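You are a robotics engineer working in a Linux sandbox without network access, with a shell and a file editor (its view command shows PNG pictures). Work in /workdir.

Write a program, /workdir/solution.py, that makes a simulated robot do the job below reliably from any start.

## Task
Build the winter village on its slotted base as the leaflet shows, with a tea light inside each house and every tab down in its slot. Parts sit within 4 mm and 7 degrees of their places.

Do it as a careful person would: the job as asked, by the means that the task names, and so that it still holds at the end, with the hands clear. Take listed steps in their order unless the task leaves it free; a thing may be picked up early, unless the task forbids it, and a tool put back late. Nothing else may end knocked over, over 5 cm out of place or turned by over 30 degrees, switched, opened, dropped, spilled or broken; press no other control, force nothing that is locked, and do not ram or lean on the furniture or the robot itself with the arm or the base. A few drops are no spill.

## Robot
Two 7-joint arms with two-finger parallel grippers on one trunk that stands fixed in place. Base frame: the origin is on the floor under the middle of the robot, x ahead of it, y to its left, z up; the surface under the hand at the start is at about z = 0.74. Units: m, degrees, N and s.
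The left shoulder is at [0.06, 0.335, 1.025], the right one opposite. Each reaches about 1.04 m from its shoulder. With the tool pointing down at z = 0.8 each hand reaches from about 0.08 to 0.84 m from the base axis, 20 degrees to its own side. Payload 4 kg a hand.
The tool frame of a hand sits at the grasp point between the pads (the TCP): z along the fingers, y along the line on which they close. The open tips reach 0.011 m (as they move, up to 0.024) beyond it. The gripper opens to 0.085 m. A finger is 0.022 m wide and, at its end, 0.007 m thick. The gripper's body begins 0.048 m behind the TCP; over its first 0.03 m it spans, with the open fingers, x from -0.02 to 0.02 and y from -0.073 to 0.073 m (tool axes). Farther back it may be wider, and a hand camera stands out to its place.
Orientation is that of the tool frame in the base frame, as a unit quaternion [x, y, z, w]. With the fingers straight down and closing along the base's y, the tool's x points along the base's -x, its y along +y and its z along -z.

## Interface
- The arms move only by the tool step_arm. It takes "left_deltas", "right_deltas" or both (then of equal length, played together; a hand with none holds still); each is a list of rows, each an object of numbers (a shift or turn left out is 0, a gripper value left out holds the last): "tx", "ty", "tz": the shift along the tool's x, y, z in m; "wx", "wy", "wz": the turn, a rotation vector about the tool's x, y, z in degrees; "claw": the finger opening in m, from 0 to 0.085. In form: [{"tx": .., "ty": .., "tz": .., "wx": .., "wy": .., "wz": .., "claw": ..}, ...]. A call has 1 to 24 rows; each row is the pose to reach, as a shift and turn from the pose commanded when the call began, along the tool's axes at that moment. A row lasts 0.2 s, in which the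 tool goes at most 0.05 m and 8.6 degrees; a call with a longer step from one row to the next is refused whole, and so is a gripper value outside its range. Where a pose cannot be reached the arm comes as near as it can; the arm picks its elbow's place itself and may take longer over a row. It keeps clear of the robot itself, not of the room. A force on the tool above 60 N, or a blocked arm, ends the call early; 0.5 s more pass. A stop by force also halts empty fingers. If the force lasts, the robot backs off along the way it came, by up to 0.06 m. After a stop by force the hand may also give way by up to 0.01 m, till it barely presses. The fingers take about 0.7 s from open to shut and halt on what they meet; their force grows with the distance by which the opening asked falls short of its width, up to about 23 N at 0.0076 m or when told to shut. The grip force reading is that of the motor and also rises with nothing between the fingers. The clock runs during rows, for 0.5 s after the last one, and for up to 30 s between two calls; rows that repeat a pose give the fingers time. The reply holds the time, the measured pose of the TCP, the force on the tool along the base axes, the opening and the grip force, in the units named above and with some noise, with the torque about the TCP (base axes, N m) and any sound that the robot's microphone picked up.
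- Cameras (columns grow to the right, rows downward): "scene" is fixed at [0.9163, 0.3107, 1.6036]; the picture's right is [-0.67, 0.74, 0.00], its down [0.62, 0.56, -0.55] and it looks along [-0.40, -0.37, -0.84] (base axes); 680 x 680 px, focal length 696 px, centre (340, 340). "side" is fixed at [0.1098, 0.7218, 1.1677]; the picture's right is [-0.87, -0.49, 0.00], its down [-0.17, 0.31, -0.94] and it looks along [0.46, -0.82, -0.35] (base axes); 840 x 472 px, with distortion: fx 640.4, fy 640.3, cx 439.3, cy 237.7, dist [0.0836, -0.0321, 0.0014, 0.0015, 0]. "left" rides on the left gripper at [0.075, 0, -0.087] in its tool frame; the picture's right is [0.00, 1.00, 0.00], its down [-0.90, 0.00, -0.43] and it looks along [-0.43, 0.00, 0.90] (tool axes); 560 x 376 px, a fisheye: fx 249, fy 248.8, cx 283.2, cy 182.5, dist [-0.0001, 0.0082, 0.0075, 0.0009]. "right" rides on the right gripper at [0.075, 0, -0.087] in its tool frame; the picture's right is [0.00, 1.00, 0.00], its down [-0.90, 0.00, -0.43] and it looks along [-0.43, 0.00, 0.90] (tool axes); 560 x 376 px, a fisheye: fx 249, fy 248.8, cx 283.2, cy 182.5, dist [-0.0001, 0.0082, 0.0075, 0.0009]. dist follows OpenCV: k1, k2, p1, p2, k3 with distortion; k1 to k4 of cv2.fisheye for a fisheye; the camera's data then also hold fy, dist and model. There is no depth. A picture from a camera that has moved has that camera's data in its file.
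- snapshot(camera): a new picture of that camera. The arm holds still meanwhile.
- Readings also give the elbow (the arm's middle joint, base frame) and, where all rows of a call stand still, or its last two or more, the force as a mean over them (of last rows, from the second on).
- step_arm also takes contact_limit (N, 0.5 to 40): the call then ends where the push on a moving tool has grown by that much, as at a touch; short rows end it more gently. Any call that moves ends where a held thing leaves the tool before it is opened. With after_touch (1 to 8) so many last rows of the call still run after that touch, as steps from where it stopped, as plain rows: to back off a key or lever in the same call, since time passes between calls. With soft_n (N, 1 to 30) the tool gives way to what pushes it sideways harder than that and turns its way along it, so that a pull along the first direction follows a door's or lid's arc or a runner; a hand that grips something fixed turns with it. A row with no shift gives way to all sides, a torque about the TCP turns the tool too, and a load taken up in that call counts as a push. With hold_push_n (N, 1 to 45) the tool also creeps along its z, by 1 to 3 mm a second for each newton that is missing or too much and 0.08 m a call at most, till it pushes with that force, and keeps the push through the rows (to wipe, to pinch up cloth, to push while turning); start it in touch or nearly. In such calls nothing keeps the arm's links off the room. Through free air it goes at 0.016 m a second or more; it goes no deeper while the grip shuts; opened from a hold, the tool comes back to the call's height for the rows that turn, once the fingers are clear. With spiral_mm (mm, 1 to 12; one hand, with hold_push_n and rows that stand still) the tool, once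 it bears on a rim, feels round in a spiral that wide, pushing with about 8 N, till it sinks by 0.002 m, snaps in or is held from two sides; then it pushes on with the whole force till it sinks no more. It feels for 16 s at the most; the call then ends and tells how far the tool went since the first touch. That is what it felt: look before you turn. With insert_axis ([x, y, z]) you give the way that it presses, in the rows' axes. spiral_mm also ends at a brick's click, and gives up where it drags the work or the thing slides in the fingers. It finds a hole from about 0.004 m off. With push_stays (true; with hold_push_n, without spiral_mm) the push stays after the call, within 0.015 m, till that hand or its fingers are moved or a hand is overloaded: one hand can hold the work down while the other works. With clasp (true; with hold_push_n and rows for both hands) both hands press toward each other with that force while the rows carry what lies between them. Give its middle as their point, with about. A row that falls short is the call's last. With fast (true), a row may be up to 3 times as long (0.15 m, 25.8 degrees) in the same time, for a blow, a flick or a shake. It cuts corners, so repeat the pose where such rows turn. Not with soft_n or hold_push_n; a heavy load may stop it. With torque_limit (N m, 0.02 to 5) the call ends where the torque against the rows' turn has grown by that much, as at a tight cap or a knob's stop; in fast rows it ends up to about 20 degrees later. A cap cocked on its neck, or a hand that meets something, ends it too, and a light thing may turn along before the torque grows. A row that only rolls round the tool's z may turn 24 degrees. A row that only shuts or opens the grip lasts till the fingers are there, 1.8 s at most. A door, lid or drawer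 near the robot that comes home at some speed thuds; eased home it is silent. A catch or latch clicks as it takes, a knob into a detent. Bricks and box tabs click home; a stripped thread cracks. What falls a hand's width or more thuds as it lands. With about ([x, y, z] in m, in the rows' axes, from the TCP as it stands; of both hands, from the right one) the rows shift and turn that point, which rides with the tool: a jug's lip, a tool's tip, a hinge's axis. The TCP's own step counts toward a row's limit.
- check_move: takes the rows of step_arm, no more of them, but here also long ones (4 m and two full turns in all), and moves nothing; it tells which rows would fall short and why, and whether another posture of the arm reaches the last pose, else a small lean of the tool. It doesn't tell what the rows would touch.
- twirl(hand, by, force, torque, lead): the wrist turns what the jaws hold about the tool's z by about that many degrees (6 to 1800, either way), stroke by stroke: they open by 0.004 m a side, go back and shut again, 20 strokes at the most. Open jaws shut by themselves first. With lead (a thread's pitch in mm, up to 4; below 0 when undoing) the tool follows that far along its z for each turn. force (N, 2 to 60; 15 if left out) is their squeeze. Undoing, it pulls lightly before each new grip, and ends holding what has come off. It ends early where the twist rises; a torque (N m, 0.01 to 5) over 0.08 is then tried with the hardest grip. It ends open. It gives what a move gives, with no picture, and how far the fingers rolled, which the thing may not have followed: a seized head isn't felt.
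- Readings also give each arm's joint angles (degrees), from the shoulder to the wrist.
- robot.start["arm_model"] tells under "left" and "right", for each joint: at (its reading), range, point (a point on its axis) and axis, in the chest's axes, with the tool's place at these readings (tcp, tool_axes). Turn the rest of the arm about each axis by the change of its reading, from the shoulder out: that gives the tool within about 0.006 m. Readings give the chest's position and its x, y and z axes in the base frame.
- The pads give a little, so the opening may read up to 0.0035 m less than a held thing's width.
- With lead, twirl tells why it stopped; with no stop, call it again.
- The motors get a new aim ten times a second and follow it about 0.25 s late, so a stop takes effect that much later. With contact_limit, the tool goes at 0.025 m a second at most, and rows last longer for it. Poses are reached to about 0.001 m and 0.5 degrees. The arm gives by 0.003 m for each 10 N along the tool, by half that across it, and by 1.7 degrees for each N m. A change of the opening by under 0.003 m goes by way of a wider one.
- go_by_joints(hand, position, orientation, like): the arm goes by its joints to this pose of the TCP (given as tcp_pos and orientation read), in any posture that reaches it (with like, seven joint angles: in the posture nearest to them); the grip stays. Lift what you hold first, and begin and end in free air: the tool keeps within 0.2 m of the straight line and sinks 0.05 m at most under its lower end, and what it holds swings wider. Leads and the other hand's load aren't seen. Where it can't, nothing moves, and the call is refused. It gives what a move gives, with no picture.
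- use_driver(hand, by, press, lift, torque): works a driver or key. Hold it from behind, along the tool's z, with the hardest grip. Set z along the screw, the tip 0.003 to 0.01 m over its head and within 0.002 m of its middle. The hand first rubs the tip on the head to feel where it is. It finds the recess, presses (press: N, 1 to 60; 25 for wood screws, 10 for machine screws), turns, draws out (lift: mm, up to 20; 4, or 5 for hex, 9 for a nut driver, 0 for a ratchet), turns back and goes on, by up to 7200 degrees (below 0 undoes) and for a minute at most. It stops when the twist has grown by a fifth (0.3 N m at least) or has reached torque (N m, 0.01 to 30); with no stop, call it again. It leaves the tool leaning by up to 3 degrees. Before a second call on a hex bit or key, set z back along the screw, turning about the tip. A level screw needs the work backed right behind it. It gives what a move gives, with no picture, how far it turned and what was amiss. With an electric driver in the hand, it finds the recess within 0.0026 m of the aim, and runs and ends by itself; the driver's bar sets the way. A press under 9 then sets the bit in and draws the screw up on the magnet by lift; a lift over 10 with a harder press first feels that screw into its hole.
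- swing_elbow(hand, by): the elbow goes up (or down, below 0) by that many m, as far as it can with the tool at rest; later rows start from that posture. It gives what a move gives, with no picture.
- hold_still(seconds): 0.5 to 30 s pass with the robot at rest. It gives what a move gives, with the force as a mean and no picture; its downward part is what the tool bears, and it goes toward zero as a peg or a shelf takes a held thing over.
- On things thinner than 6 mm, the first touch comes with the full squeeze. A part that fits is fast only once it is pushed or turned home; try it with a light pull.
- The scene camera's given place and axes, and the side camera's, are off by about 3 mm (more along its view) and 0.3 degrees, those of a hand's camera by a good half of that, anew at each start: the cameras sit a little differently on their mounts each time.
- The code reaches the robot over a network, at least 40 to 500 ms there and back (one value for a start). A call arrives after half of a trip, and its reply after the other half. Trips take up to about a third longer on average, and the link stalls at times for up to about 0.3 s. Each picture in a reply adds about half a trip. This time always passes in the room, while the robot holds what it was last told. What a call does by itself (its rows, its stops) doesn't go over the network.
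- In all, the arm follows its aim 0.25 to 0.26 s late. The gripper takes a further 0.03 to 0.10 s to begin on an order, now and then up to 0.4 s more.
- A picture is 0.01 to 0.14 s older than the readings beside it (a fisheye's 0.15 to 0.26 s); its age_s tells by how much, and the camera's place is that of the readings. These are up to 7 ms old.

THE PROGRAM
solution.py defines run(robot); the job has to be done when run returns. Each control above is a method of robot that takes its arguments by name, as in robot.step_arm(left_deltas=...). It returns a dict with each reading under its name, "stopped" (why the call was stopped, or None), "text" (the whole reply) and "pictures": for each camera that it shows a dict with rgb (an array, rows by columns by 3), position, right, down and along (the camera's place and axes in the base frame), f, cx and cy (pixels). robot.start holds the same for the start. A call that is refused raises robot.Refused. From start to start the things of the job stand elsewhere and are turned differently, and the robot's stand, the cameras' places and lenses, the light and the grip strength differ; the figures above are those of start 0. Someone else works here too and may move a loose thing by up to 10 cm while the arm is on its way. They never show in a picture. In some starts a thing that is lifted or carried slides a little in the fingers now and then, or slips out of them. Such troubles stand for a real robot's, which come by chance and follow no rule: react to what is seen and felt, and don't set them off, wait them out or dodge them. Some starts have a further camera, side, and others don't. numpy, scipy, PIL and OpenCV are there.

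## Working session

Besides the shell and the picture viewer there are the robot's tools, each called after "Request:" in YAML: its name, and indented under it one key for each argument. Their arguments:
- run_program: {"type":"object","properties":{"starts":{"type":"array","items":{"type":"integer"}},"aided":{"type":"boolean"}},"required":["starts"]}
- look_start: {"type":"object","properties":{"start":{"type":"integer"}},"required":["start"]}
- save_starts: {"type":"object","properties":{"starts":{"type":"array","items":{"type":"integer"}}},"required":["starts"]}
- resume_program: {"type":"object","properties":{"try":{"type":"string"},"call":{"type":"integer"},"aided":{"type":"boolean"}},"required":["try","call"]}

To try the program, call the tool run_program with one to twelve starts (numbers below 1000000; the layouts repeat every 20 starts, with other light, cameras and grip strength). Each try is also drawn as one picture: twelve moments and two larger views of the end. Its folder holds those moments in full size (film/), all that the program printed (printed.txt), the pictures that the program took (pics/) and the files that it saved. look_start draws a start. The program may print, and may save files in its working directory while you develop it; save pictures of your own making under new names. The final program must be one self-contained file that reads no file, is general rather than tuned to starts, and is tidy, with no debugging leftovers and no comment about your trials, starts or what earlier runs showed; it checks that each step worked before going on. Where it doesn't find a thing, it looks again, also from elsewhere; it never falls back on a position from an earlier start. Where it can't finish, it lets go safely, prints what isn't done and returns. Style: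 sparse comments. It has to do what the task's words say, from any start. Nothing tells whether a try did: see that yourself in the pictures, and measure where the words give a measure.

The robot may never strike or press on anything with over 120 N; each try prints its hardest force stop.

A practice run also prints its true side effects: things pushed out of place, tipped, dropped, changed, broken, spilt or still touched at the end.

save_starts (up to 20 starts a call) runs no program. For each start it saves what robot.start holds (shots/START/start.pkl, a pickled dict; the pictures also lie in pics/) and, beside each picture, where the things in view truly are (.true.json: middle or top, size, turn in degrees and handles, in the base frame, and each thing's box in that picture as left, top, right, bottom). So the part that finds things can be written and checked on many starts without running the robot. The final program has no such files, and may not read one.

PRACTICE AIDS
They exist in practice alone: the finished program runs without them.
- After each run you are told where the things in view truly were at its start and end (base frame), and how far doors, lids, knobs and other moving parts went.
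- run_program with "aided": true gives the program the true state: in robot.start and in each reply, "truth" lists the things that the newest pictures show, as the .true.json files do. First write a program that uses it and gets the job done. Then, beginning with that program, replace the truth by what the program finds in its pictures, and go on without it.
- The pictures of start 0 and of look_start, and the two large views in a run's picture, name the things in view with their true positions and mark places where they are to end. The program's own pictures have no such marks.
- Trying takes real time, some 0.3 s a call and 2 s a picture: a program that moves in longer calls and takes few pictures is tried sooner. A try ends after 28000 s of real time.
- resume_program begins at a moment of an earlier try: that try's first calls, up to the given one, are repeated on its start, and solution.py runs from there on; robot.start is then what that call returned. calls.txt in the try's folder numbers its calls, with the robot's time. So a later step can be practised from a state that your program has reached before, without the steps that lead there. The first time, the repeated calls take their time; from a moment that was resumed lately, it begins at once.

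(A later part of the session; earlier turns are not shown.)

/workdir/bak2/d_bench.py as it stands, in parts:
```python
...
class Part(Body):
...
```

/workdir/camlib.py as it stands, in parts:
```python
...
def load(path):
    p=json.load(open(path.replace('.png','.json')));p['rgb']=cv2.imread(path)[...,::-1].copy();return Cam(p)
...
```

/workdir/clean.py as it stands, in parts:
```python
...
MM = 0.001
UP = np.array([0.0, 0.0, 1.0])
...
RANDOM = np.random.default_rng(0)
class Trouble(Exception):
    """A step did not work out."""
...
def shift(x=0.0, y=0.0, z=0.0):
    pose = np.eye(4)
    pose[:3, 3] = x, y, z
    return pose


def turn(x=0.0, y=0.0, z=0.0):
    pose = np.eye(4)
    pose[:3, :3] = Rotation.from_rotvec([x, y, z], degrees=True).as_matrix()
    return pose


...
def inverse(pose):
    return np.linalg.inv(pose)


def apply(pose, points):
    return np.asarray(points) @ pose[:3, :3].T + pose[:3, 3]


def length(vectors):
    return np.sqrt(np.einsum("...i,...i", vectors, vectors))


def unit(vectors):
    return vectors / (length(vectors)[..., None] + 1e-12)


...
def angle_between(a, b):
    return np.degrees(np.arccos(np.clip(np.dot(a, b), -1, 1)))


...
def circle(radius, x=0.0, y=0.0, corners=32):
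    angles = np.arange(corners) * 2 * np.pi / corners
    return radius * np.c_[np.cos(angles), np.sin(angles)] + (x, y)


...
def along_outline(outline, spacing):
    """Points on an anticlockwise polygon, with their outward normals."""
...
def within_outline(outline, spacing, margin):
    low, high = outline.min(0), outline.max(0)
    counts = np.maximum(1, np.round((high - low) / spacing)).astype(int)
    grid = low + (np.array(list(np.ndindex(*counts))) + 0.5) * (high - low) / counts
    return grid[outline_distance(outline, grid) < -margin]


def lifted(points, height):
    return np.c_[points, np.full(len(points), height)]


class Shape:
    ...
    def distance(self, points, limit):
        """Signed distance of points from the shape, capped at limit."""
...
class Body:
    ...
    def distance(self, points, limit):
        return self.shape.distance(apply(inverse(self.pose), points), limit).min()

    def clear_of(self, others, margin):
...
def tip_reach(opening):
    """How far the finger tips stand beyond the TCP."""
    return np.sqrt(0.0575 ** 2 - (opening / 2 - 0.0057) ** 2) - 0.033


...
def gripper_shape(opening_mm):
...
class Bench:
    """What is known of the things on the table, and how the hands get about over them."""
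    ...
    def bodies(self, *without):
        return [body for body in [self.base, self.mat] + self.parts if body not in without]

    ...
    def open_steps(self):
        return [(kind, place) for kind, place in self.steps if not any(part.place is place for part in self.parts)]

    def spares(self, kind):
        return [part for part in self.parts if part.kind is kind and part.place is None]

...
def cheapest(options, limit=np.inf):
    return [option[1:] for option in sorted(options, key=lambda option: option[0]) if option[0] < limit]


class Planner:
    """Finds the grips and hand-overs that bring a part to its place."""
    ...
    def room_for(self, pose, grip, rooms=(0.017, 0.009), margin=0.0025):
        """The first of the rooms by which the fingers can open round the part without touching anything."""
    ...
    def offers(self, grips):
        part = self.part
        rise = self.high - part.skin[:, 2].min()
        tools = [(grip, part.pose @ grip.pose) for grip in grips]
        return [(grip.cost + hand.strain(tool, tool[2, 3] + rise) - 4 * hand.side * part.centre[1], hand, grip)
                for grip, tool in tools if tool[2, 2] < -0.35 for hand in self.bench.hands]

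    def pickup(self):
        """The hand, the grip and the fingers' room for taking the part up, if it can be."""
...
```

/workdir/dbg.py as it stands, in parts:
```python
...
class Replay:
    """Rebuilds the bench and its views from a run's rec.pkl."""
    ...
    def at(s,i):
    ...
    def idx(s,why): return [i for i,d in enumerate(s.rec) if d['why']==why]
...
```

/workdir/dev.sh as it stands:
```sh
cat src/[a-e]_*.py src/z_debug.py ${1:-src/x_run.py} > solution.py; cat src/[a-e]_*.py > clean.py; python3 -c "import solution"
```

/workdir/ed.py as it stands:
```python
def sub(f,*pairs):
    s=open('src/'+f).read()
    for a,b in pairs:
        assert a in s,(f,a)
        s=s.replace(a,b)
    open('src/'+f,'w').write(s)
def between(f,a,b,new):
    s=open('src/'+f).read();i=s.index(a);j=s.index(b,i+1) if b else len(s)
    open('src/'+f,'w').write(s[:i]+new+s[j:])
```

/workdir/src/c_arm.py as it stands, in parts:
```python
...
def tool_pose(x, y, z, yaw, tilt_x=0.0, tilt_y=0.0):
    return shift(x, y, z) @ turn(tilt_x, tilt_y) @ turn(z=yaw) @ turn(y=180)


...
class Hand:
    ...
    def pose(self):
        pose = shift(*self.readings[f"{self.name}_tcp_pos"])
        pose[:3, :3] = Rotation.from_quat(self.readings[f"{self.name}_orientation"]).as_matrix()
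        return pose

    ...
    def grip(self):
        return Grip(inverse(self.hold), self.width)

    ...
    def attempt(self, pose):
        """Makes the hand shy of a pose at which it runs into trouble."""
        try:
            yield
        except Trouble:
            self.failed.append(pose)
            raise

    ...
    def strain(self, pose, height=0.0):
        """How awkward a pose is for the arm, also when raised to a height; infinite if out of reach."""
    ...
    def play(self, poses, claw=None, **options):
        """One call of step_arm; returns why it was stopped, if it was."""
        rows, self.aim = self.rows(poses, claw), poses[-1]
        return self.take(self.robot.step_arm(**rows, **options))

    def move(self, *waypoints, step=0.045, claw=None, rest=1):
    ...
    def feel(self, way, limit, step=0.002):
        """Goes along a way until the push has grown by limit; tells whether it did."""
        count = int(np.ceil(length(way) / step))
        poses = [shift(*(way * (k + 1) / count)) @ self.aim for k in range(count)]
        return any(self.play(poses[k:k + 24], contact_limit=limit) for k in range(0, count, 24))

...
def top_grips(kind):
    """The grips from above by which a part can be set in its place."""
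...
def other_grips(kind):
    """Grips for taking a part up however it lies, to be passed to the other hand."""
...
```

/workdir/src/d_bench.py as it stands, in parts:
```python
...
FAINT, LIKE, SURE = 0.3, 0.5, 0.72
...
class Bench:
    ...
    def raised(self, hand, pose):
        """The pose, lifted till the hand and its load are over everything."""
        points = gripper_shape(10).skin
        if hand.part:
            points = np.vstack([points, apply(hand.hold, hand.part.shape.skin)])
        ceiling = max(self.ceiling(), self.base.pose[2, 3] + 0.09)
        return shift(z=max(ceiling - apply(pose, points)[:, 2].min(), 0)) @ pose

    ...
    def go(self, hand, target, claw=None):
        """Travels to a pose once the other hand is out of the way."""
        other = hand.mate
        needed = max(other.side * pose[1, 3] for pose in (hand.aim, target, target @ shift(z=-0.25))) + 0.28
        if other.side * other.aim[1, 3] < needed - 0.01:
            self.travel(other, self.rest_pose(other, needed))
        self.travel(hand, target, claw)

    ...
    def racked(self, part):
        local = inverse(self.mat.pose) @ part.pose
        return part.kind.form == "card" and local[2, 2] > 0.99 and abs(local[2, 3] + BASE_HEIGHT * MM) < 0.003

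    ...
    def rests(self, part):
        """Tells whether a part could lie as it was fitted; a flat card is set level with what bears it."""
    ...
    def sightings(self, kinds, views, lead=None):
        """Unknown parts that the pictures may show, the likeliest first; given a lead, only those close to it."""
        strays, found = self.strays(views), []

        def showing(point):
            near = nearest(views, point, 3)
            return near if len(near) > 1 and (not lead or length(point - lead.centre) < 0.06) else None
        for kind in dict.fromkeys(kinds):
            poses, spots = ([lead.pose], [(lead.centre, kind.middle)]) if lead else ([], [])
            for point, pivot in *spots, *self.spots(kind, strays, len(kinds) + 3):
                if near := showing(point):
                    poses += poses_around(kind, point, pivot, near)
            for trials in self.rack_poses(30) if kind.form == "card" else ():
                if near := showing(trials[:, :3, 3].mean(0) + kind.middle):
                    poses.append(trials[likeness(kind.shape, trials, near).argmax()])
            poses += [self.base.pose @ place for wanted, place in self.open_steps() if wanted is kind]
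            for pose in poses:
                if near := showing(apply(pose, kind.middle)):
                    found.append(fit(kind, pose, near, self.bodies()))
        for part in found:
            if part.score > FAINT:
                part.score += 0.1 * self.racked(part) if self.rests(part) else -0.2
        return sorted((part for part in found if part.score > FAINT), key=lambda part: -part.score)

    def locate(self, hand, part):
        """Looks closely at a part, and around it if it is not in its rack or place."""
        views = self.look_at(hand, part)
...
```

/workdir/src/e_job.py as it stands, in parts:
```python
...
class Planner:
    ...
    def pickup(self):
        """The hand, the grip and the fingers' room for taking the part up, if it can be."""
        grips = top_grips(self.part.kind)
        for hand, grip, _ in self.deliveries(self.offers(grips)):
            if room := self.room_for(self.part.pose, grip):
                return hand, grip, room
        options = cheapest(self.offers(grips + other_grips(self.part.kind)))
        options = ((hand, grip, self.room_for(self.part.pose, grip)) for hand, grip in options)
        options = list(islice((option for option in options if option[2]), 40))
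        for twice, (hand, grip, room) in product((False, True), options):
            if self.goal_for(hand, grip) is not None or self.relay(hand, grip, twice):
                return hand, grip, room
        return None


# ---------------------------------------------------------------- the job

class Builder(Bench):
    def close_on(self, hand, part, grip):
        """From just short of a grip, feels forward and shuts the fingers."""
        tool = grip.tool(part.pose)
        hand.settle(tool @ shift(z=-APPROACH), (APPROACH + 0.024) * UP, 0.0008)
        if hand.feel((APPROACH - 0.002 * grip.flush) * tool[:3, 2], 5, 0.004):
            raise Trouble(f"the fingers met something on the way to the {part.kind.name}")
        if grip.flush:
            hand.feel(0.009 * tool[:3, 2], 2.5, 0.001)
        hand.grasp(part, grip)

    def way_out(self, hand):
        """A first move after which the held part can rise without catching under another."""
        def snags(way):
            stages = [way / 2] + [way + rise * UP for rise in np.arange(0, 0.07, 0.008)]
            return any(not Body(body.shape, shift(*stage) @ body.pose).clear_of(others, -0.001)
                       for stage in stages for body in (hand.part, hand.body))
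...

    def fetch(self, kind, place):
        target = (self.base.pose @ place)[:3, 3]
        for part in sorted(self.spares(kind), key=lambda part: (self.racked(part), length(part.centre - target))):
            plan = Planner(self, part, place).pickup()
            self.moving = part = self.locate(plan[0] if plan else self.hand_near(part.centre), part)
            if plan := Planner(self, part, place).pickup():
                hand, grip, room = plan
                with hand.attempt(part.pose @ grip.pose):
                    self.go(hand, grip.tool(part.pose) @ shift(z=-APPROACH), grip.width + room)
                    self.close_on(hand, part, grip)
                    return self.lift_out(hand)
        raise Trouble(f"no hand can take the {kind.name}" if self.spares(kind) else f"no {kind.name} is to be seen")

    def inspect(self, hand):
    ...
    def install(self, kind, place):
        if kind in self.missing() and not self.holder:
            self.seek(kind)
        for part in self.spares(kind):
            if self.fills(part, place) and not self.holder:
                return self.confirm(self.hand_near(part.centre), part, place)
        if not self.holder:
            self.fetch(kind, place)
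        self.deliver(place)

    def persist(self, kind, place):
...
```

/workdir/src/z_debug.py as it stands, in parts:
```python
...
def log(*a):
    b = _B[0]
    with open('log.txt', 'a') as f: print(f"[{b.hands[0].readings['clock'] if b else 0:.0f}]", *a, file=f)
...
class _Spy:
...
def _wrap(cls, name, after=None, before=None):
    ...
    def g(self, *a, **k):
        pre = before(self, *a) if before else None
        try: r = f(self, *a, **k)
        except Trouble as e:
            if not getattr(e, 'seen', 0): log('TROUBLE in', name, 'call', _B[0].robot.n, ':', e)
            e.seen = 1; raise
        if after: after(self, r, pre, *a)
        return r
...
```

```bash
cd /workdir; ./lg 019_start20 . 48 200 | tail -40; echo; grep -A22 "STEP tall fir crown" runs/019_start38/log.txt | head -24 | cut -c1-200; echo;  grep -A32 "STEP blue roof" runs/019_start29/log.txt | grep -E "closed|inspect|feel|wiggle|placed|STEP"| cut -c1-150
```

```text
[126]   update tea light 0.87 [-0.4 -0.6  0.3 -1.7  1.1  0.1] truth-est [-0.01 -0.45  0.31] tilt 0/1
[126]   close 56 [('0.87', [434, -23, 757], 'truth-est [ 0.   -0.46  0.27] tilt 0/1')] 3s
[137]   closed left call 61 cost 0.0 w 36.0/35.7  [112.  -1.  -1.] [-0.4  0.   0.1 -0.   0.  -0. ]
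[140]   stopped 64 practice drop
[140]   note 64 {'heard': 'thud, thud'}
[144] TROUBLE in inspect call 64 : the tea light slipped out of the fingers
[160]   loose 77 [] 5s
[199]   loose 102 [('0.31', [605, 43, 770], 'truth-est [-247.87  148.65  -16.59] tilt 15/1')] 5s
[215]   close 111 [('0.47', [607, 42, 758], 'truth-est [-250.54  149.72    9.36] tilt 15/178')] 2s
[224]   update tea light 0.83 [ 0.4 -0.1 -0.8  0.2  0.3 -0.6] truth-est [-0.34 -0.17  0.43] tilt 15/13
[224]   close 117 [('0.83', [359, 192, 753], 'truth-est [-0.37 -0.18  0.39] tilt 15/14')] 1s
[235]   closed left call 122 cost 0.7 w 36.0/35.9  [145.   4.  -8.] [ 0.1 -0.   1.6 -0.  -0.1 -0. ]
[245]   inspect [ 0.6 -0.2  0.5  0.1  0.3  0. ] 0.68
[245]   PUT DOWN
[260]   feel  -> 
[285]   loose 150 [('0.88', [426, 309, 757], 'truth-est [-0.05  0.1  -0.35] tilt 0/1')] 2s
[299]   close 159 [('0.88', [426, 309, 757], 'truth-est [-0.12 -0.02 -0.03] tilt 0/1')] 2s
[308]   update tea light 0.88 [ 0.1 -0.1 -0.6 -0.8 -0.  -0. ] truth-est [-0.13 -0.12  0.56] tilt 0/0
[308]   close 165 [('0.89', [426, 309, 756], 'truth-est [-0.12 -0.14  0.61] tilt 0/1')] 1s
[320]   closed left call 170 cost 0.0 w 36.0/35.4  [144.   0.   0.] [ 0.4  0.   0.2 -0.   0.1 -0. ]
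[330]   inspect [ 0.6  0.3 -3.7 -0.1  0.1 -0. ] 0.64
[348]   feel [-0.2  0.5  5.2] -> [-0.4  0.4 -0.3]
[358]   placed tea light 0.79 [-0.5  0.5 -1.1 -0.2 -0.7  0.2] truth-est [-0.07  0.33  0.63] tilt 0/1
[358] STEP tea light call 198
[368]   loose 207 [] 1s
[404]   loose 232 [] 4s
[428]   loose 246 [] 1s
[465]   loose 272 [] 5s
[488]   loose 286 [] 0s
[526]   loose 312 [] 5s
[550]   loose 326 [] 0s
[587]   loose 352 [] 4s
[612]   loose 366 [] 0s
[649]   loose 392 [] 5s
[659] REVIEW 396
[671] STEP tea light call 408
[686]   loose 418 [] 1s
[720]   loose 442 [('0.44', [629, -608, 760], 'truth-est [-24.09 653.92  23.57] tilt 0/138')] 6s
[739]   close 451 [('0.53', [623, -601, 761], 'truth-est [-17.29 643.51  23.4 ] tilt 0/170')] 2s
[749]   update tea light 0.45 [ 0.3 -0.7  0.6 -1.8 -4.9 -0. ] truth-est [-16.92 644.53  23.88] tilt 0/165

[2548] STEP tall fir crown call 1438
[2561]   update tall fir crown 0.64 [-0.3 -0.6  0.  -0.3  0.2 -0.1] truth-est [ 0.14 -0.21  0.12] tilt 0/0
[2571]   closed left call 1450 cost 1.9 w 3.0/2.7  [90. -0.  0.] [ 0.2  0.  -0.7  0.   0.1  0. ]
[2573]   stopped 1453 stopped in row 15 (left hand): the held thing left the tool; the commanded pose is now the measured one
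[2573]   note 1453 {'heard': 'thud'}
[2577] TROUBLE in inspect call 1453 : the tall fir crown slipped out of the fingers
[2595]   loose 1466 [('0.76', [492, 317, 756], 'truth-est [ 0.5  -0.28  1.16] tilt 90/90'), ('0.34', [475, 284, 801], 'truth-est [ 17.93  32.7  -43.95] tilt 90/154')] 10s
[2610]   close 1475 [('0.79', [493, 317, 756], 'truth-est [ 0.4  -0.24  0.81] tilt 90/90')] 3s
[2610]   pickup False 0.9s
[2621]   update tall fir crown 0.75 [ 0.1 -0.6 -0.1  0.1  0.1 -2.9] truth-est [ 0.31 -0.21  0.15] tilt 90/90
[2621]   close 1481 [('0.75', [493, 317, 758], 'truth-est [ 0.32 -0.21 -0.75] tilt 90/90')] 4s
[2621]   pickup False 1.1s
[2640]   loose 1494 [('0.80', [493, 317, 757], 'truth-est [ 0.36 -0.26  0.33] tilt 90/90'), ('0.35', [475, 307, 734], 'truth-est [17.96 10.26 22.84] tilt 90/107')] 2s
[2657]   close 1504 [('0.75', [493, 317, 756], 'truth-est [ 0.19 -0.02  0.8 ] tilt 90/90')] 3s
[2657]   pickup False 0.5s
[2668]   update tall fir crown 0.79 [ 0.2  0.8 -0.   0.   0.   1.1] truth-est [ 0.19 -0.43  1.47] tilt 90/90
[2668]   close 1510 [('0.79', [493, 317, 756], 'truth-est [ 0.18 -0.42  1.32] tilt 90/90')] 3s
[2668]   pickup False 0.8s
[2686]   loose 1523 [('0.80', [493, 317, 757], 'truth-est [ 0.23 -0.16  0.39] tilt 90/90')] 2s
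[2703]   close 1533 [('0.75', [493, 317, 756], 'truth-est [ 0.18 -0.12  1.18] tilt 90/90')] 3s
[2703]   pickup False 0.5s
[2714]   update tall fir crown 0.80 [-0.5  0.3 -0.1 -0.   0.   0.3] truth-est [ 0.14 -0.48  0.77] tilt 90/90
[2714]   close 1539 [('0.80', [493, 317, 756], 'truth-est [ 0.14 -0.49  1.09] tilt 90/90')] 2s
--

[1386] STEP blue roof call 699
[1412]   closed right call 711 cost 0.3 w 14.0/14.1  [-124.   -0.    1.] [ 0.8  0.   0.8  0.  -0.   0. ]
[1422]   inspect [-0.2  0.1  0.5  0.  -0.2  0. ] 0.82
[1481]   placed blue roof 0.78 [-0.3 -2.9 -0.4  0.1  0.3 -0. ] truth-est [ 0.15  0.04 -0.83] tilt 0/0
[1481] STEP teal roof call 750
[1505]   closed left call 762 cost 0.8 w 14.0/14.1  [149.   1.  -0.] [-0.1  0.  -0.3  0.  -0.2  0. ]
[1511] TROUBLE in inspect call 765 : the teal roof slipped out of the fingers
[1572]   closed left call 799 cost 0.8 w 14.0/13.7  [149.   1.   0.] [-0.2  0.   0.7  0.  -0.2  0. ]
[1582]   inspect [ 0.2  0.1  0.3  0.  -0.2 -0. ] 0.78
[1602]   feel [-0.1  0.2 15.9] -> [ 0.1 -0.7  0.4]
[1613]   placed teal roof 0.81 [-0.2 -0.3 -0.9 -0.9 -0.5  0.3] truth-est [ 0.25 -0.05 -1.09] tilt 0/1
[1613] STEP short fir foot call 825
[1633]   closed left call 836 cost 0.0 w 3.0/2.6  [90. -0.  3.] [ 0.8  0.  -0.4  0.   0.1  0. ]
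[1640] TROUBLE in inspect call 839 : the short fir foot slipped out of the fingers
```

```bash
cd /workdir; cat raw.py show.py
```

```text
from dbg import *
import sys
R=Replay(sys.argv[1]);a,z=int(sys.argv[2]),int(sys.argv[3])
ims=[]
for i,d in enumerate(R.rec):
    if not a<=d['n']<=z: continue
    im=cv2.imdecode(d['pic']['rgb'],1).copy();cv2.putText(im,f"{i} n{d['n']} {d['why']}",(3,14),0,.5,(255,255,0));ims.append(im)
sheet(ims[:9],3)
from dbg import *
import sys
R=Replay(sys.argv[1]);a,z=int(sys.argv[2]),int(sys.argv[3]);whys=sys.argv[4].split(',') if len(sys.argv)>4 else None
ims=[]
for i,d in enumerate(R.rec):
    if not a<=d['n']<=z or (whys and d['why'] not in whys): continue
    v=R.at(i);b=R.b
    held=[h for h in b.hands if h.part]
    if held:
        p=held[0].part
        for e in R.rec[i+1:]:
            if e['why']!='inspect':
                P=[q[1] for q in e['parts'] if q[3]]
                if P and d['why']=='inspect': p.pose=held[0].pose@inverse(e['pose'])@P[0]
                break
    else: p=min(b.parts,key=lambda p:length(p.centre-apply(R.h.pose,[0,0,.1]))) if b.parts else None
    c=p.centre if p else b.base.pose[:3,3];r=int(np.clip(16/length(c-v.eye),50,130))
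    im=overlay(v,[p]*bool(p)+([b.base] if 'base' in d['why'] else []),3,(c,r),others=[h.body for h in b.hands if h is not R.h]+b.parts)
    im=cv2.resize(im,(390,390),interpolation=cv2.INTER_AREA);cv2.putText(im,f"{d['n']} {d['why']}",(3,14),0,.5,(255,255,0));ims.append(im)
sheet(ims[:16],4)
```

```bash
cd /workdir; python raw.py 019_start38 1467 1475; cp v/a.png v/b.png; python - <<'E'
import pickle
C=pickle.load(open('runs/019_start20/calls.pkl','rb'))
for c in C:
    if 61<=c[0]<=66: print(c[:5],c[7][-3:])
C=pickle.load(open('runs/019_start29/calls.pkl','rb'))
for c in C:
    if 718<=c[0]<=745: print(c[:6],(c[6] or '')[:30],c[7][-2:],c[8])
E
sed -n '/STEP blue roof/,/STEP teal roof/p' runs/019_start29/log.txt | cut -c1-250
cat > t_p.py <<'E'
from dbg import *
R=Replay('019_start20')
i=[i for i,d in enumerate(R.rec) if d['why']=='inspect'][1]
R.at(i);b=R.b;h=b.holder;h.width=.036;print(h.name,h.hold,h.pose[:3,3])
P=Planner(b,h.part,b.steps[0][1])
print([h.strain(g@h.grip.pose,P.high+h.grip.pose[2,3]) for g in P.goals],[P.room_for(g,h.grip,[.008],.001) for g in P.goals])
print(min(apply(h.grip.pose,gripper_shape(36).skin)[:,2]))
E
python t_p.py
```

```text
(61, 'left', 137.3, [0.433, -0.0223, 0.7783], 0.0357) ['close_on', 'grasp', 'play']
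(62, 'left', 139.5, [0.4326, -0.0218, 0.7925], 0.0357) ['lift_out', 'move', 'play']
(64, 'left', 144.2, [0.5041, 0.0102, 0.9067], 0.0) ['travel', 'move', 'play']
(65, 'left', 145.4, [0.5041, 0.0102, 0.9067], 0.008) ['let_go', 'release', 'play']
(66, 'left', 147.5, [0.505, 0.0109, 0.9482], 0.008) ['let_go', 'move', 'play']
(720, 'left', 1427.2, [0.42, 0.4401, 0.9673], 0.0854, [-77.8, 49.6, -77.2, 95.3, 18.8, 74.7, 90.1])  ['move', 'play'] [0.1, 0.2, -0.8]
(722, 'right', 1432.8, [0.5097, 0.0917, 0.9072], 0.0, [35.6, 49.7, -17.7, 57.4, 14.0, 74.7, 38.6]) practice drop ['move', 'play'] [-0.9, 0.0, -0.1]
(723, 'left', 1433.9, [0.42, 0.4401, 0.9673], 0.0854, [-77.8, 49.6, -77.2, 95.3, 18.8, 74.7, 90.1])  ['release', 'play'] [0.2, -0.4, -0.4]
(724, 'left', 1435.6, [0.4207, 0.4525, 0.9888], 0.0854, [-78.7, 49.2, -78.7, 91.7, 18.3, 79.1, 90.6])  ['move', 'play'] [0.1, 1.5, 0.3]
(725, 'right', 1436.9, [0.5097, 0.0917, 0.9072], 0.008, [35.6, 49.8, -17.7, 57.3, 14.0, 74.7, 38.6])  ['release', 'play'] [0.5, 0.1, 0.0]
(726, 'right', 1439.0, [0.5097, 0.0923, 0.938], 0.008, [35.9, 48.6, -17.8, 53.9, 13.6, 79.2, 39.1])  ['move', 'play'] [-0.5, -0.6, -0.1]
(728, 'right', 1441.8, [0.5096, 0.0655, 0.8881], 0.0853, [32.6, 48.3, -18.1, 64.3, 13.9, 69.4, 40.2])  ['move', 'play'] [0.3, 0.2, 0.6]
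(731, 'right', 1445.4, [0.6307, -0.0076, 0.888], 0.0853, [25.6, 56.4, -10.8, 45.7, 9.0, 78.6, 26.6])  ['move', 'play'] [-0.1, 0.3, 0.0]
(734, 'right', 1449.8, [0.389, -0.007, 0.8872], 0.0853, [26.1, 33.5, -27.9, 96.6, 18.5, 54.6, 58.9])  ['move', 'play'] [0.1, -0.5, 0.3]
(737, 'right', 1457.1, [0.4591, 0.0549, 0.8938], 0.0853, [33.5, 42.4, -19.0, 75.3, 13.8, 64.7, 36.4])  ['move', 'play'] [1.0, -0.4, 0.2]
(740, 'right', 1461.5, [0.5053, 0.0278, 0.8932], 0.0853, [36.5, 42.9, -3.9, 71.8, 2.7, 65.3, -10.5])  ['move', 'play'] [-0.1, 0.2, -0.3]
(743, 'right', 1467.3, [0.4848, -0.028, 0.8935], 0.0853, [15.3, 41.6, -35.0, 83.1, 25.0, 63.2, 95.2])  ['move', 'play'] [0.5, 0.3, -0.4]
[1386] STEP blue roof call 699
[1400]   update blue roof 0.87 [ 0.4  0.2 -0.5  0.2  0.4  0.6] truth-est [-0.79 -0.13 -1.29] tilt 0/1
[1400]   close 707 [('0.87', [298, -208, 772], 'truth-est [-0.78 -0.14 -1.26] tilt 0/1')] 3s
[1412]   closed right call 711 cost 0.3 w 14.0/14.1  [-124.   -0.    1.] [ 0.8  0.   0.8  0.  -0.   0. ]
[1422]   inspect [-0.2  0.1  0.5  0.  -0.2  0. ] 0.82
[1427]   stopped 722 practice drop
[1433] TROUBLE in seat call 722 : the blue roof slipped out of the fingers
[1450]   loose 735 [('0.74', [510, 92, 824], 'truth-est [ 0.63  0.32 -1.56] tilt 0/1')] 5s
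[1467]   close 744 [('0.78', [510, 92, 823], 'truth-est [ 0.65 -0.04 -0.74] tilt 0/1')] 7s
[1481]   placed blue roof 0.78 [-0.3 -2.9 -0.4  0.1  0.3 -0. ] truth-est [ 0.15  0.04 -0.83] tilt 0/0
[1481] STEP teal roof call 750
left [[-0.96  0.26 -0.12  0.  ]
 [ 0.26  0.97 -0.   -0.  ]
 [ 0.12 -0.03 -0.99  0.03]
 [ 0.    0.    0.    1.  ]] [0.51 0.01 0.91]
[inf, np.float64(1.0556519167221832), np.float64(0.4594601951304724), np.float64(0.5526530286098096), np.float64(0.8792945195858382), inf] [None, None, None, None, None, None]
0.004639697105358553
```

View /workdir/v/b.png

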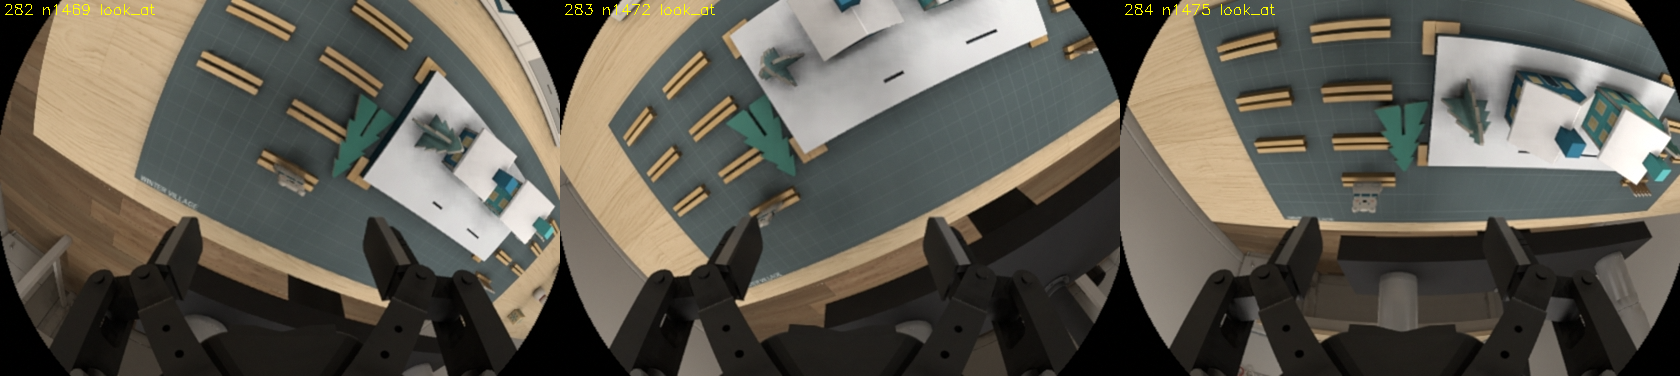

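```bash
cd /workdir; for d in runs/01[0-9]_*; do [ -f $d/log.txt ] && grep -H "no hand can take" $d/log.txt | awk -F'take the' '!s[$2]++' | cut -c1-130; done; ls runs/01*/rec.pkl | wc -l; cat t_plan.py; df -h . | tail -1
```

```text
runs/011_start32/log.txt:[139] TROUBLE in plan call 80 : no hand can take the tea light
runs/011_start37/log.txt:[986] TROUBLE in plan call 484 : no hand can take the short fir crown
60
from dbg import *
import time,json,glob,sys
R=Replay('013_start17');i=[i for i,d in enumerate(R.rec) if d['why']=='look_at'][0]
L=set()
for s in range(20):
    T=json.load(open(glob.glob(f'shots/{s}/pics/*scene.true.json')[0]));T=T if isinstance(T,list) else T.get('things',T)
    t=[t for t in T if 'tall fir foot' in str(t.get('name'))]
    if t: c=t[0].get('centre',t[0].get('middle'));L.add((round(c[0]-.077,3),round(c[1]+.22,2)))
print(sorted(L))
for x,y in [(.435,-.06),(.435,.14),(.585,-.06),(.585,.14),(.585,.04)]:
    R.at(i);b=R.b;S=shift(x-b.base.pose[0,3],y-b.base.pose[1,3])
    for o in b.bodies()+[b.table,b.leaflet]: o.pose=S@o.pose
    out=[]
    for k,pl in b.steps:
        p=min(b.spares(k),key=lambda p:length(p.centre-(b.base.pose@pl)[:3,3]))
        if k.form=='card' and (len(sys.argv)<2 or sys.argv[1] in k.name):
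            t=time.time();P=Planner(b,p,pl);r=P.pickup();d=r and P.goal_for(*r[:2]) is not None
            if not d or r[1].cost>0: out.append(f"{k.name}: "+(f"{r[0].name[0]} c{r[1].cost:.1f} tips{(apply(r[1].pose,[0,0,.0244])*1e3-[0,0,k.height*1e3])[::2].round()} lean{angle_between(r[1].pose[:3,2],-UP):.0f} {'' if d else 'RELAY'}" if r else 'NONE')+' %.0fs'%(time.time()-t))
        p.place=pl;p.pose=b.base.pose@pl
    print((x,y),' | '.join(out))
/dev/vda        252G  8.8G   73G  11% /
```

```bash
cd /workdir; cat > t_mc.py <<'E'
from dbg import *
import time,sys
from scipy.optimize import linprog
R=Replay('018_start71')
def scene(step):
    R.at(R.idx('look_at')[0]);b=R.b
    for k,pl in b.steps[:step+1]:
        p=min(b.spares(k),key=lambda p:length(p.centre-(b.base.pose@pl)[:3,3]))
        was=p.centre;p.place=pl;p.pose=b.base.pose@pl
    p.place=None
    return b,p,pl,was
def heights(bodies,xy):
    z=np.full(len(xy),.90)
    for _ in range(60):
        d=np.min([o.shape.distance(apply(inverse(o.pose),np.c_[xy,z]),.02) for o in bodies],0)
        z-=np.where(d>1e-4,np.maximum(d,.0015),np.minimum(d,0)*0)
    return z
def drop(b,p,xy,yaw):
    k=p.kind;pts=np.vstack([k.outline,along_outline(k.outline,3)[0],within_outline(k.outline,4,0)])*MM
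    cm=within_outline(k.outline,2,0).mean(0)*MM
    P=shift(*xy)@turn(z=yaw)@shift(*-cm);w=apply(P,lifted(pts,0))[:,:2]
    H=heights(b.bodies(p)+[b.table],w);top=b.mat.pose[2,3]
    for lv in (0,-.009,-.010,-.018): H[(H<=top+lv+1e-4)&(H>top+lv-.0016+.0007*(lv==-.009))]=top+lv
    r=linprog([0,0,1],-np.c_[w-xy,np.ones(len(w))],-H,bounds=(None,None))
    if not r.success or length(r.x[:2])>.55: return None
    n=unit(np.r_[-r.x[:2],1]);return shift(*xy,r.x[2])@turn(*unit(np.cross(UP,n))*angle_between(UP,n))@turn(z=yaw)@shift(*-cm,.0014)@turn(x=-90)
if __name__=='__main__':
    rng=np.random.default_rng(int(sys.argv[1]));out=[];t0=time.time()
    while time.time()-t0<480:
        step=rng.choice([2,3,4,5,6,7,8,9,12,13,14,15,16,17]);b,p,pl,was=scene(step)
        a=rng.uniform();xy=(a*was+(1-a)*apply(b.mat.pose,(-.06,0,0)))[:2]+rng.normal(size=2)*.025
        pose=drop(b,p,xy,rng.uniform(0,360))
        if pose is None: continue
        p.pose=pose;r=Planner(b,p,pl).pickup();out.append((step,pose,r and r[1].cost))
    pickle.dump(out,open(f'mc{sys.argv[1]}.pkl','wb'));print(len(out),sum(o[2] is None for o in out),[b.steps[o[0]][0].name for o in out if o[2] is None])
E
export OMP_NUM_THREADS=1 OPENBLAS_NUM_THREADS=1; python t_mc.py 1 & python t_mc.py 2; wait
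```

```text
74 2 ['short fir foot', 'short fir crown']
83 1 ['tall fir foot']
```

```bash
cd /workdir; cat > t_mc2.py <<'E'
from t_mc import *
def cases():
    for s in (1,2):
        for step,pose,c in pickle.load(open(f'mc{s}.pkl','rb')):
            if c is None:
                b,p,pl,_=scene(step);p.pose=pose;yield b,p,pl
    Q=Replay('019_start38');i=[i for i,d in enumerate(Q.rec) if d['n']>1476][0];Q.at(i);b=Q.b
    yield b,b.spares(b.steps[15][0])[0],b.steps[15][1]
if __name__=='__main__':
  print(np.percentile([c for s in (1,2) for _,_,c in pickle.load(open(f'mc{s}.pkl','rb')) if c is not None],[10,50,80,90,100]))
  for b,p,pl in cases():
    P=Planner(b,p,pl);print(p.kind.name,apply(inverse(b.mat.pose),p.centre)*1e3,'tilt',np.degrees(np.arccos(abs(p.pose[2,1]))).round())
    O=cheapest(P.offers(top_grips(p.kind)+other_grips(p.kind)));G=list(dict.fromkeys(g for h,g in O))
    for rooms,m in (((.009,),.0025),((.006,),.001),((.005,),.0003)):
        ok=[g for g in G if P.room_for(p.pose,g,rooms,m)];print('  ',rooms,m,len(G),len(ok),sorted({(round(g.cost,1),round(g.width*1e3)) for g in ok})[:4])
    for r in (.012,.025,.04):
        row=[]
        for w in lifted(circle(r,corners=8),0):
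            free=all(Body(p.shape,shift(*w*s+.001*UP)@p.pose).clear_of(P.others,-.0007) for s in (.25,.5,.75,1))
            row.append(sum(bool(P.room_for(shift(*w)@p.pose,g)) for g in G[:300:2]) if free else '-')
        print('   drag',r,row)
E
python t_mc2.py
```

```text
[1.81 2.51 2.99 3.47 4.51]
tall fir foot [-42.05 -47.99   1.4 ] tilt 0.0
   (0.009,) 0.0025 339 0 []
   (0.006,) 0.001 339 0 []
   (0.005,) 0.0003 339 0 []
   drag 0.012 [0, 0, 0, 1, 0, 0, 0, 0]
   drag 0.025 ['-', '-', 0, 3, 2, 1, 3, '-']
   drag 0.04 ['-', '-', 0, 9, 20, 6, 3, '-']
short fir foot [-39.09 182.72  -8.81] tilt 23.0
   (0.009,) 0.0025 869 0 []
   (0.006,) 0.001 869 4 [(np.float64(2.7), 61), (np.float64(3.3), 45)]
   (0.005,) 0.0003 869 12 [(np.float64(2.7), 61), (np.float64(2.8), 45), (np.float64(2.8), 61), (np.float64(3.3), 45)]
   drag 0.012 [0, 0, '-', '-', '-', '-', '-', '-']
   drag 0.025 ['-', 0, '-', '-', '-', '-', '-', '-']
   drag 0.04 ['-', '-', '-', '-', '-', '-', '-', '-']
short fir crown [-90.81 -97.12 -16.61] tilt 0.0
   (0.009,) 0.0025 483 0 []
   (0.006,) 0.001 483 0 []
   (0.005,) 0.0003 483 0 []
   drag 0.012 ['-', '-', 0, 6, 5, 2, 0, '-']
   drag 0.025 ['-', '-', 2, 8, 12, 8, '-', '-']
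   drag 0.04 ['-', '-', 2, 12, 12, 12, '-', '-']
tall fir crown [-41.34 177.37  -9.96] tilt 14.0
   (0.009,) 0.0025 273 0 []
   (0.006,) 0.001 273 0 []
   (0.005,) 0.0003 273 0 []
   drag 0.012 [0, '-', '-', '-', '-', '-', '-', '-']
   drag 0.025 [0, '-', '-', '-', '-', '-', '-', '-']
   drag 0.04 [0, '-', '-', '-', '-', '-', '-', '-']
```

```bash
cd /workdir; cat > e1.py <<'E'
from ed import *
sub('e_job.py',('''                return hand, grip, room
        return None


# ---------------------------------------------------------------- the job
''','''                return hand, grip, room
        return None

    def drag(self):
        """A hand, a pose for its shut fingers over a lying card, and the way that draws it into the open."""
        part, shut = self.part, gripper_shape(0)

        def slides(shape, pose, way, margin):
            return all(Body(shape, shift(*way * share) @ pose).clear_of(self.others, margin)
                       for share in np.linspace(0, 1, 5))

        def openness(way):
            return sum(bool(self.room_for(shift(*way) @ part.pose, grip)) for _, grip in grips)
        if part.kind.form != "card" or abs(part.pose[2, 1]) < 0.75:
            return None
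        grips = cheapest(self.offers(other_grips(part.kind)))[:450:3]
        ways = [part.pose[:3, :3] @ (u, 0, v) for u, v in circle(RANDOM.uniform(0.02, 0.04), corners=16)]
        ways = [way for way in RANDOM.permutation(ways) if slides(part.shape, shift(z=0.002) @ part.pose, way, -0.001)]
        tools = [(length(spot - part.centre), tool_pose(*spot + (tip_reach(0) + 0.003) * UP, yaw))
                 for spot in apply(part.pose, part.shape.faces[::7, 0]) for yaw in range(0, 360, 30)]
        touches = cheapest((200 * off + hand.strain(tool, self.high), hand, tool)
                           for off, tool in tools for hand in self.bench.hands)
        options = product(sorted(ways, key=openness, reverse=True), touches)
        return next(((hand, tool, way) for way, (hand, tool) in options if slides(shut, tool, way, 0.0025)), None)


# ---------------------------------------------------------------- the job
'''),('''    def fetch(self, kind, place):
''','''    def draw_out(self, hand, tool, way):
        with hand.attempt(tool):
            self.go(hand, shift(z=0.02) @ tool, 0)
            hand.feel(-0.028 * UP, 2)
            hand.play([shift(*way * share) @ hand.aim for share in np.linspace(0, 1, 16)], hold_push_n=3)
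            hand.aim = hand.pose
            hand.move(self.raised(hand, hand.aim), step=0.02)

    def fetch(self, kind, place):
'''),('''        raise Trouble(f"no hand can take the {kind.name}" if self.spares(kind) else f"no {kind.name} is to be seen")
''','''        for part in self.spares(kind):
            if plan := Planner(self, part, place).drag():
                self.moving = part
                self.draw_out(*plan)
                raise Trouble(f"the {kind.name} had to be drawn into the open")
        raise Trouble(f"no hand can take the {kind.name}" if self.spares(kind) else f"no {kind.name} is to be seen")
'''))
sub('d_bench.py',('''        for part in found:
            if part.score > FAINT:
                part.score += 0.1 * self.racked(part) if self.rests(part) else -0.2
''','''        for part in found:
            if part.score > FAINT:
                part.score += 0.1 * self.racked(part) if self.rests(part) else -0.2
            # Other things stand off the mat, where a fair likeness from close by is not enough.
            if lead and part.score < LIKE + 0.1 and part.clear_of(self.bodies(), 0.02):
                part.score -= 0.2
'''))
E
python e1.py; cat > src/x_res.py <<'E'
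_DROP = 0; _SEED = 0
def _stock(b):
    rec = [d for d in _pk.load(open(f'/workdir/runs/{_RUN}/rec.pkl', 'rb')) if d['n'] <= _CALL]; d = rec[-1]
    kinds = {k.name: k for k, _ in b.steps}
    for h in b.hands: h.mount = [e for e in rec if e['hand'] == h.name][-1]['mount']
    b.base.pose = d['base']; b.mat.pose = b.table.pose = d['mat']; b.leaflet.pose = d['leaflet']
    for n, P, pl, held in d['parts']:
        p = Part(kinds[n], P); p.place = None if pl is None else next(q for _, q in b.steps if np.allclose(q, pl)); b.parts.append(p)
Builder.take_stock = _stock
_RUN, _CALL = '019_start38', 1481
E
cat >> src/z_debug.py <<'E'
_wrap(Builder, 'draw_out', lambda s, r, p, h, t, w: log('  DRAG', s.robot.n, h.name, t[:3, 3] * 1e3, w * 1e3))
E
sh dev.sh src/x_res.py; cat > t_mc3.py <<'E'
from t_mc2 import *
for b,p,pl in cases():
    for _ in range(2):
        t=time.time();r=Planner(b,p,pl).drag();print(p.kind.name,r and (r[0].name,(r[1][:3,3]-p.centre)*1e3,r[2]*1e3),'%.1fs'%(time.time()-t))
E
python t_mc3.py; sed -n '1479,1484p' runs/019_start38/calls.txt | cut -c1-100
```

```text
tall fir foot ('right', array([ 2.24, -2.23, 28.72]), array([-32.74,   0.21,   0.  ])) 5.5s
tall fir foot ('right', array([ 2.24, -2.23, 28.72]), array([-14.71, -14.52,   0.  ])) 4.6s
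short fir foot ('right', array([ 3.41,  0.13, 27.62]), array([-13.91,  27.8 ,  10.9 ])) 8.8s
short fir foot ('right', array([ 3.41,  0.13, 27.62]), array([-12.88,  25.74,  10.1 ])) 6.7s
short fir crown ('right', array([-0.63,  3.11, 28.72]), array([-26.13,  -5.78,  -0.  ])) 6.1s
short fir crown ('right', array([-0.63,  3.11, 28.72]), array([-26.09,  -5.77,  -0.  ])) 6.1s
tall fir crown ('left', array([-6.64,  1.62, 29.26]), array([-0.84, 30.61,  7.82])) 6.4s
tall fir crown ('left', array([-6.64,  1.62, 29.26]), array([-0.8 , 29.05,  7.42])) 5.8s
1479 2620.6 s step_arm
1480 2620.8 s snapshot
1481 2624.8 s step_arm
1482 2626.5 s step_arm
1483 2627.5 s step_arm
1484 2629.1 s step_arm
```

Request:
resume_program:
  try: "019_start38"
  call: 1480
  aided: true

```text
start 38: the program crashed; ended at 2615 s after 0 calls; force stops 0; side effects: none; picture: runs/020_start38/film.png
truly, at the start (base frame, m): blue gable wall middle [0.611, 0.36, 0.783], turned -90.0 degrees; blue side wall middle [0.551, -0.18, 0.772], turned -90.0 degrees; blue gable wall middle [0.491, -0.08, 0.783], turned -90.0 degrees; blue side wall middle [0.611, 0.46, 0.772], turned -90.0 degrees; blue chimney roof middle [0.482, -0.281, 0.767], turned -104.0 degrees; battery tea light middle [0.334, 0.074, 0.764], turned -99.0 degrees; teal gable wall middle [0.552, -0.08, 0.794], turned -90.0 degrees; teal side wall middle [0.491, 0.36, 0.781], turned -90.0 degrees; teal gable wall middle [0.612, -0.18, 0.794], turned -90.0 degrees; teal side wall middle [0.491, 0.46, 0.781], turned -90.0 degrees; teal chimney roof middle [0.576, 0.548, 0.77], turned 128.0 degrees; battery tea light middle [0.643, 0.162, 0.764], turned -101.0 degrees; tall fir foot middle [0.612, -0.08, 0.788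], turned -90.0 degrees; tall fir crown middle [0.55, 0.36, 0.792], turned -90.0 degrees; short fir foot middle [0.551, 0.46, 0.778], turned -90.0 degrees; short fir crown middle [0.49, -0.18, 0.78], turned -90.0 degrees
truly, at the end (base frame, m): blue gable wall middle [0.544, 0.266, 0.79], turned -94.0 degrees; blue side wall middle [0.521, 0.293, 0.779], turned 176.0 degrees; blue gable wall middle [0.497, 0.269, 0.79], turned -94.0 degrees; blue side wall middle [0.518, 0.241, 0.779], turned 177.0 degrees; blue chimney roof middle [0.383, 0.253, 0.771], turned -162.0 degrees; battery tea light middle [0.514, 0.171, 0.778], turned -49.0 degrees; teal gable wall middle [0.556, 0.196, 0.782], turned -107.0 degrees; teal side wall middle [0.512, 0.145, 0.788], turned 176.0 degrees; teal gable wall middle [0.429, 0.12, 0.767], turned -73.0 degrees; teal side wall middle [0.511, 0.196, 0.791], turned -4.0 degrees; teal chimney roof middle [0.564, 0.623, 0.77], turned 120.0 degrees; battery tea light middle [0.52, 0.267, 0.778], turned 15.0 degrees; tall fir foot middle [0.535, 0.11, 0.767], turned -100.0 degrees; tall fir crown middle [0.52, 0.438, 0.792], turned -94.0 degrees; short fir foot middle [0.559, 0.532, 0.759], turned -94.0 degrees; short fir crown middle [0.43, -0.101, 0.78], turned -93.0 degrees
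Traceback (most recent call last):
  File "solution.py", line 1772, in run
    _T['rng'] = np.random.default_rng(int(abs(sum(robot.start['left_tcp_pos']) + robot.start['pictures']['scene']['rgb'].mean()) * 1e4) + _SEED)
                                                                                 ~~~~~~~~~~~~~~~~~~~~~~~^^^^^^^^^
KeyError: 'scene'
```

```bash
cd /workdir; rm src/x_res.py; cat > src/x_drag.py <<'E'
_DROP = 0.999; _SEED = 3
_open = Bench.open_steps
Bench.open_steps = lambda s: [st for st in _open(s) if st[0].form == 'card' and 'side' not in st[0].name and 'teal' not in st[0].name]
_pickup, _drag = Planner.pickup, Planner.drag
def _p(s):
    if abs(s.part.pose[2, 1]) > .8 and not _T.get(('drag', len(s.bench.open_steps()))): return None
    return _pickup(s)
def _q(s):
    _T['drag', len(s.bench.open_steps())] = 1; r = _drag(s)
    log('  BEFORE', s.part.kind.name, s.part.centre * 1e3, 'tilt %.0f' % np.degrees(np.arccos(abs(s.part.pose[2, 1]))), bool(r)); return r
Planner.pickup, Planner.drag = _p, _q
E
sh dev.sh src/x_drag.py
```

```text
(no output)
```

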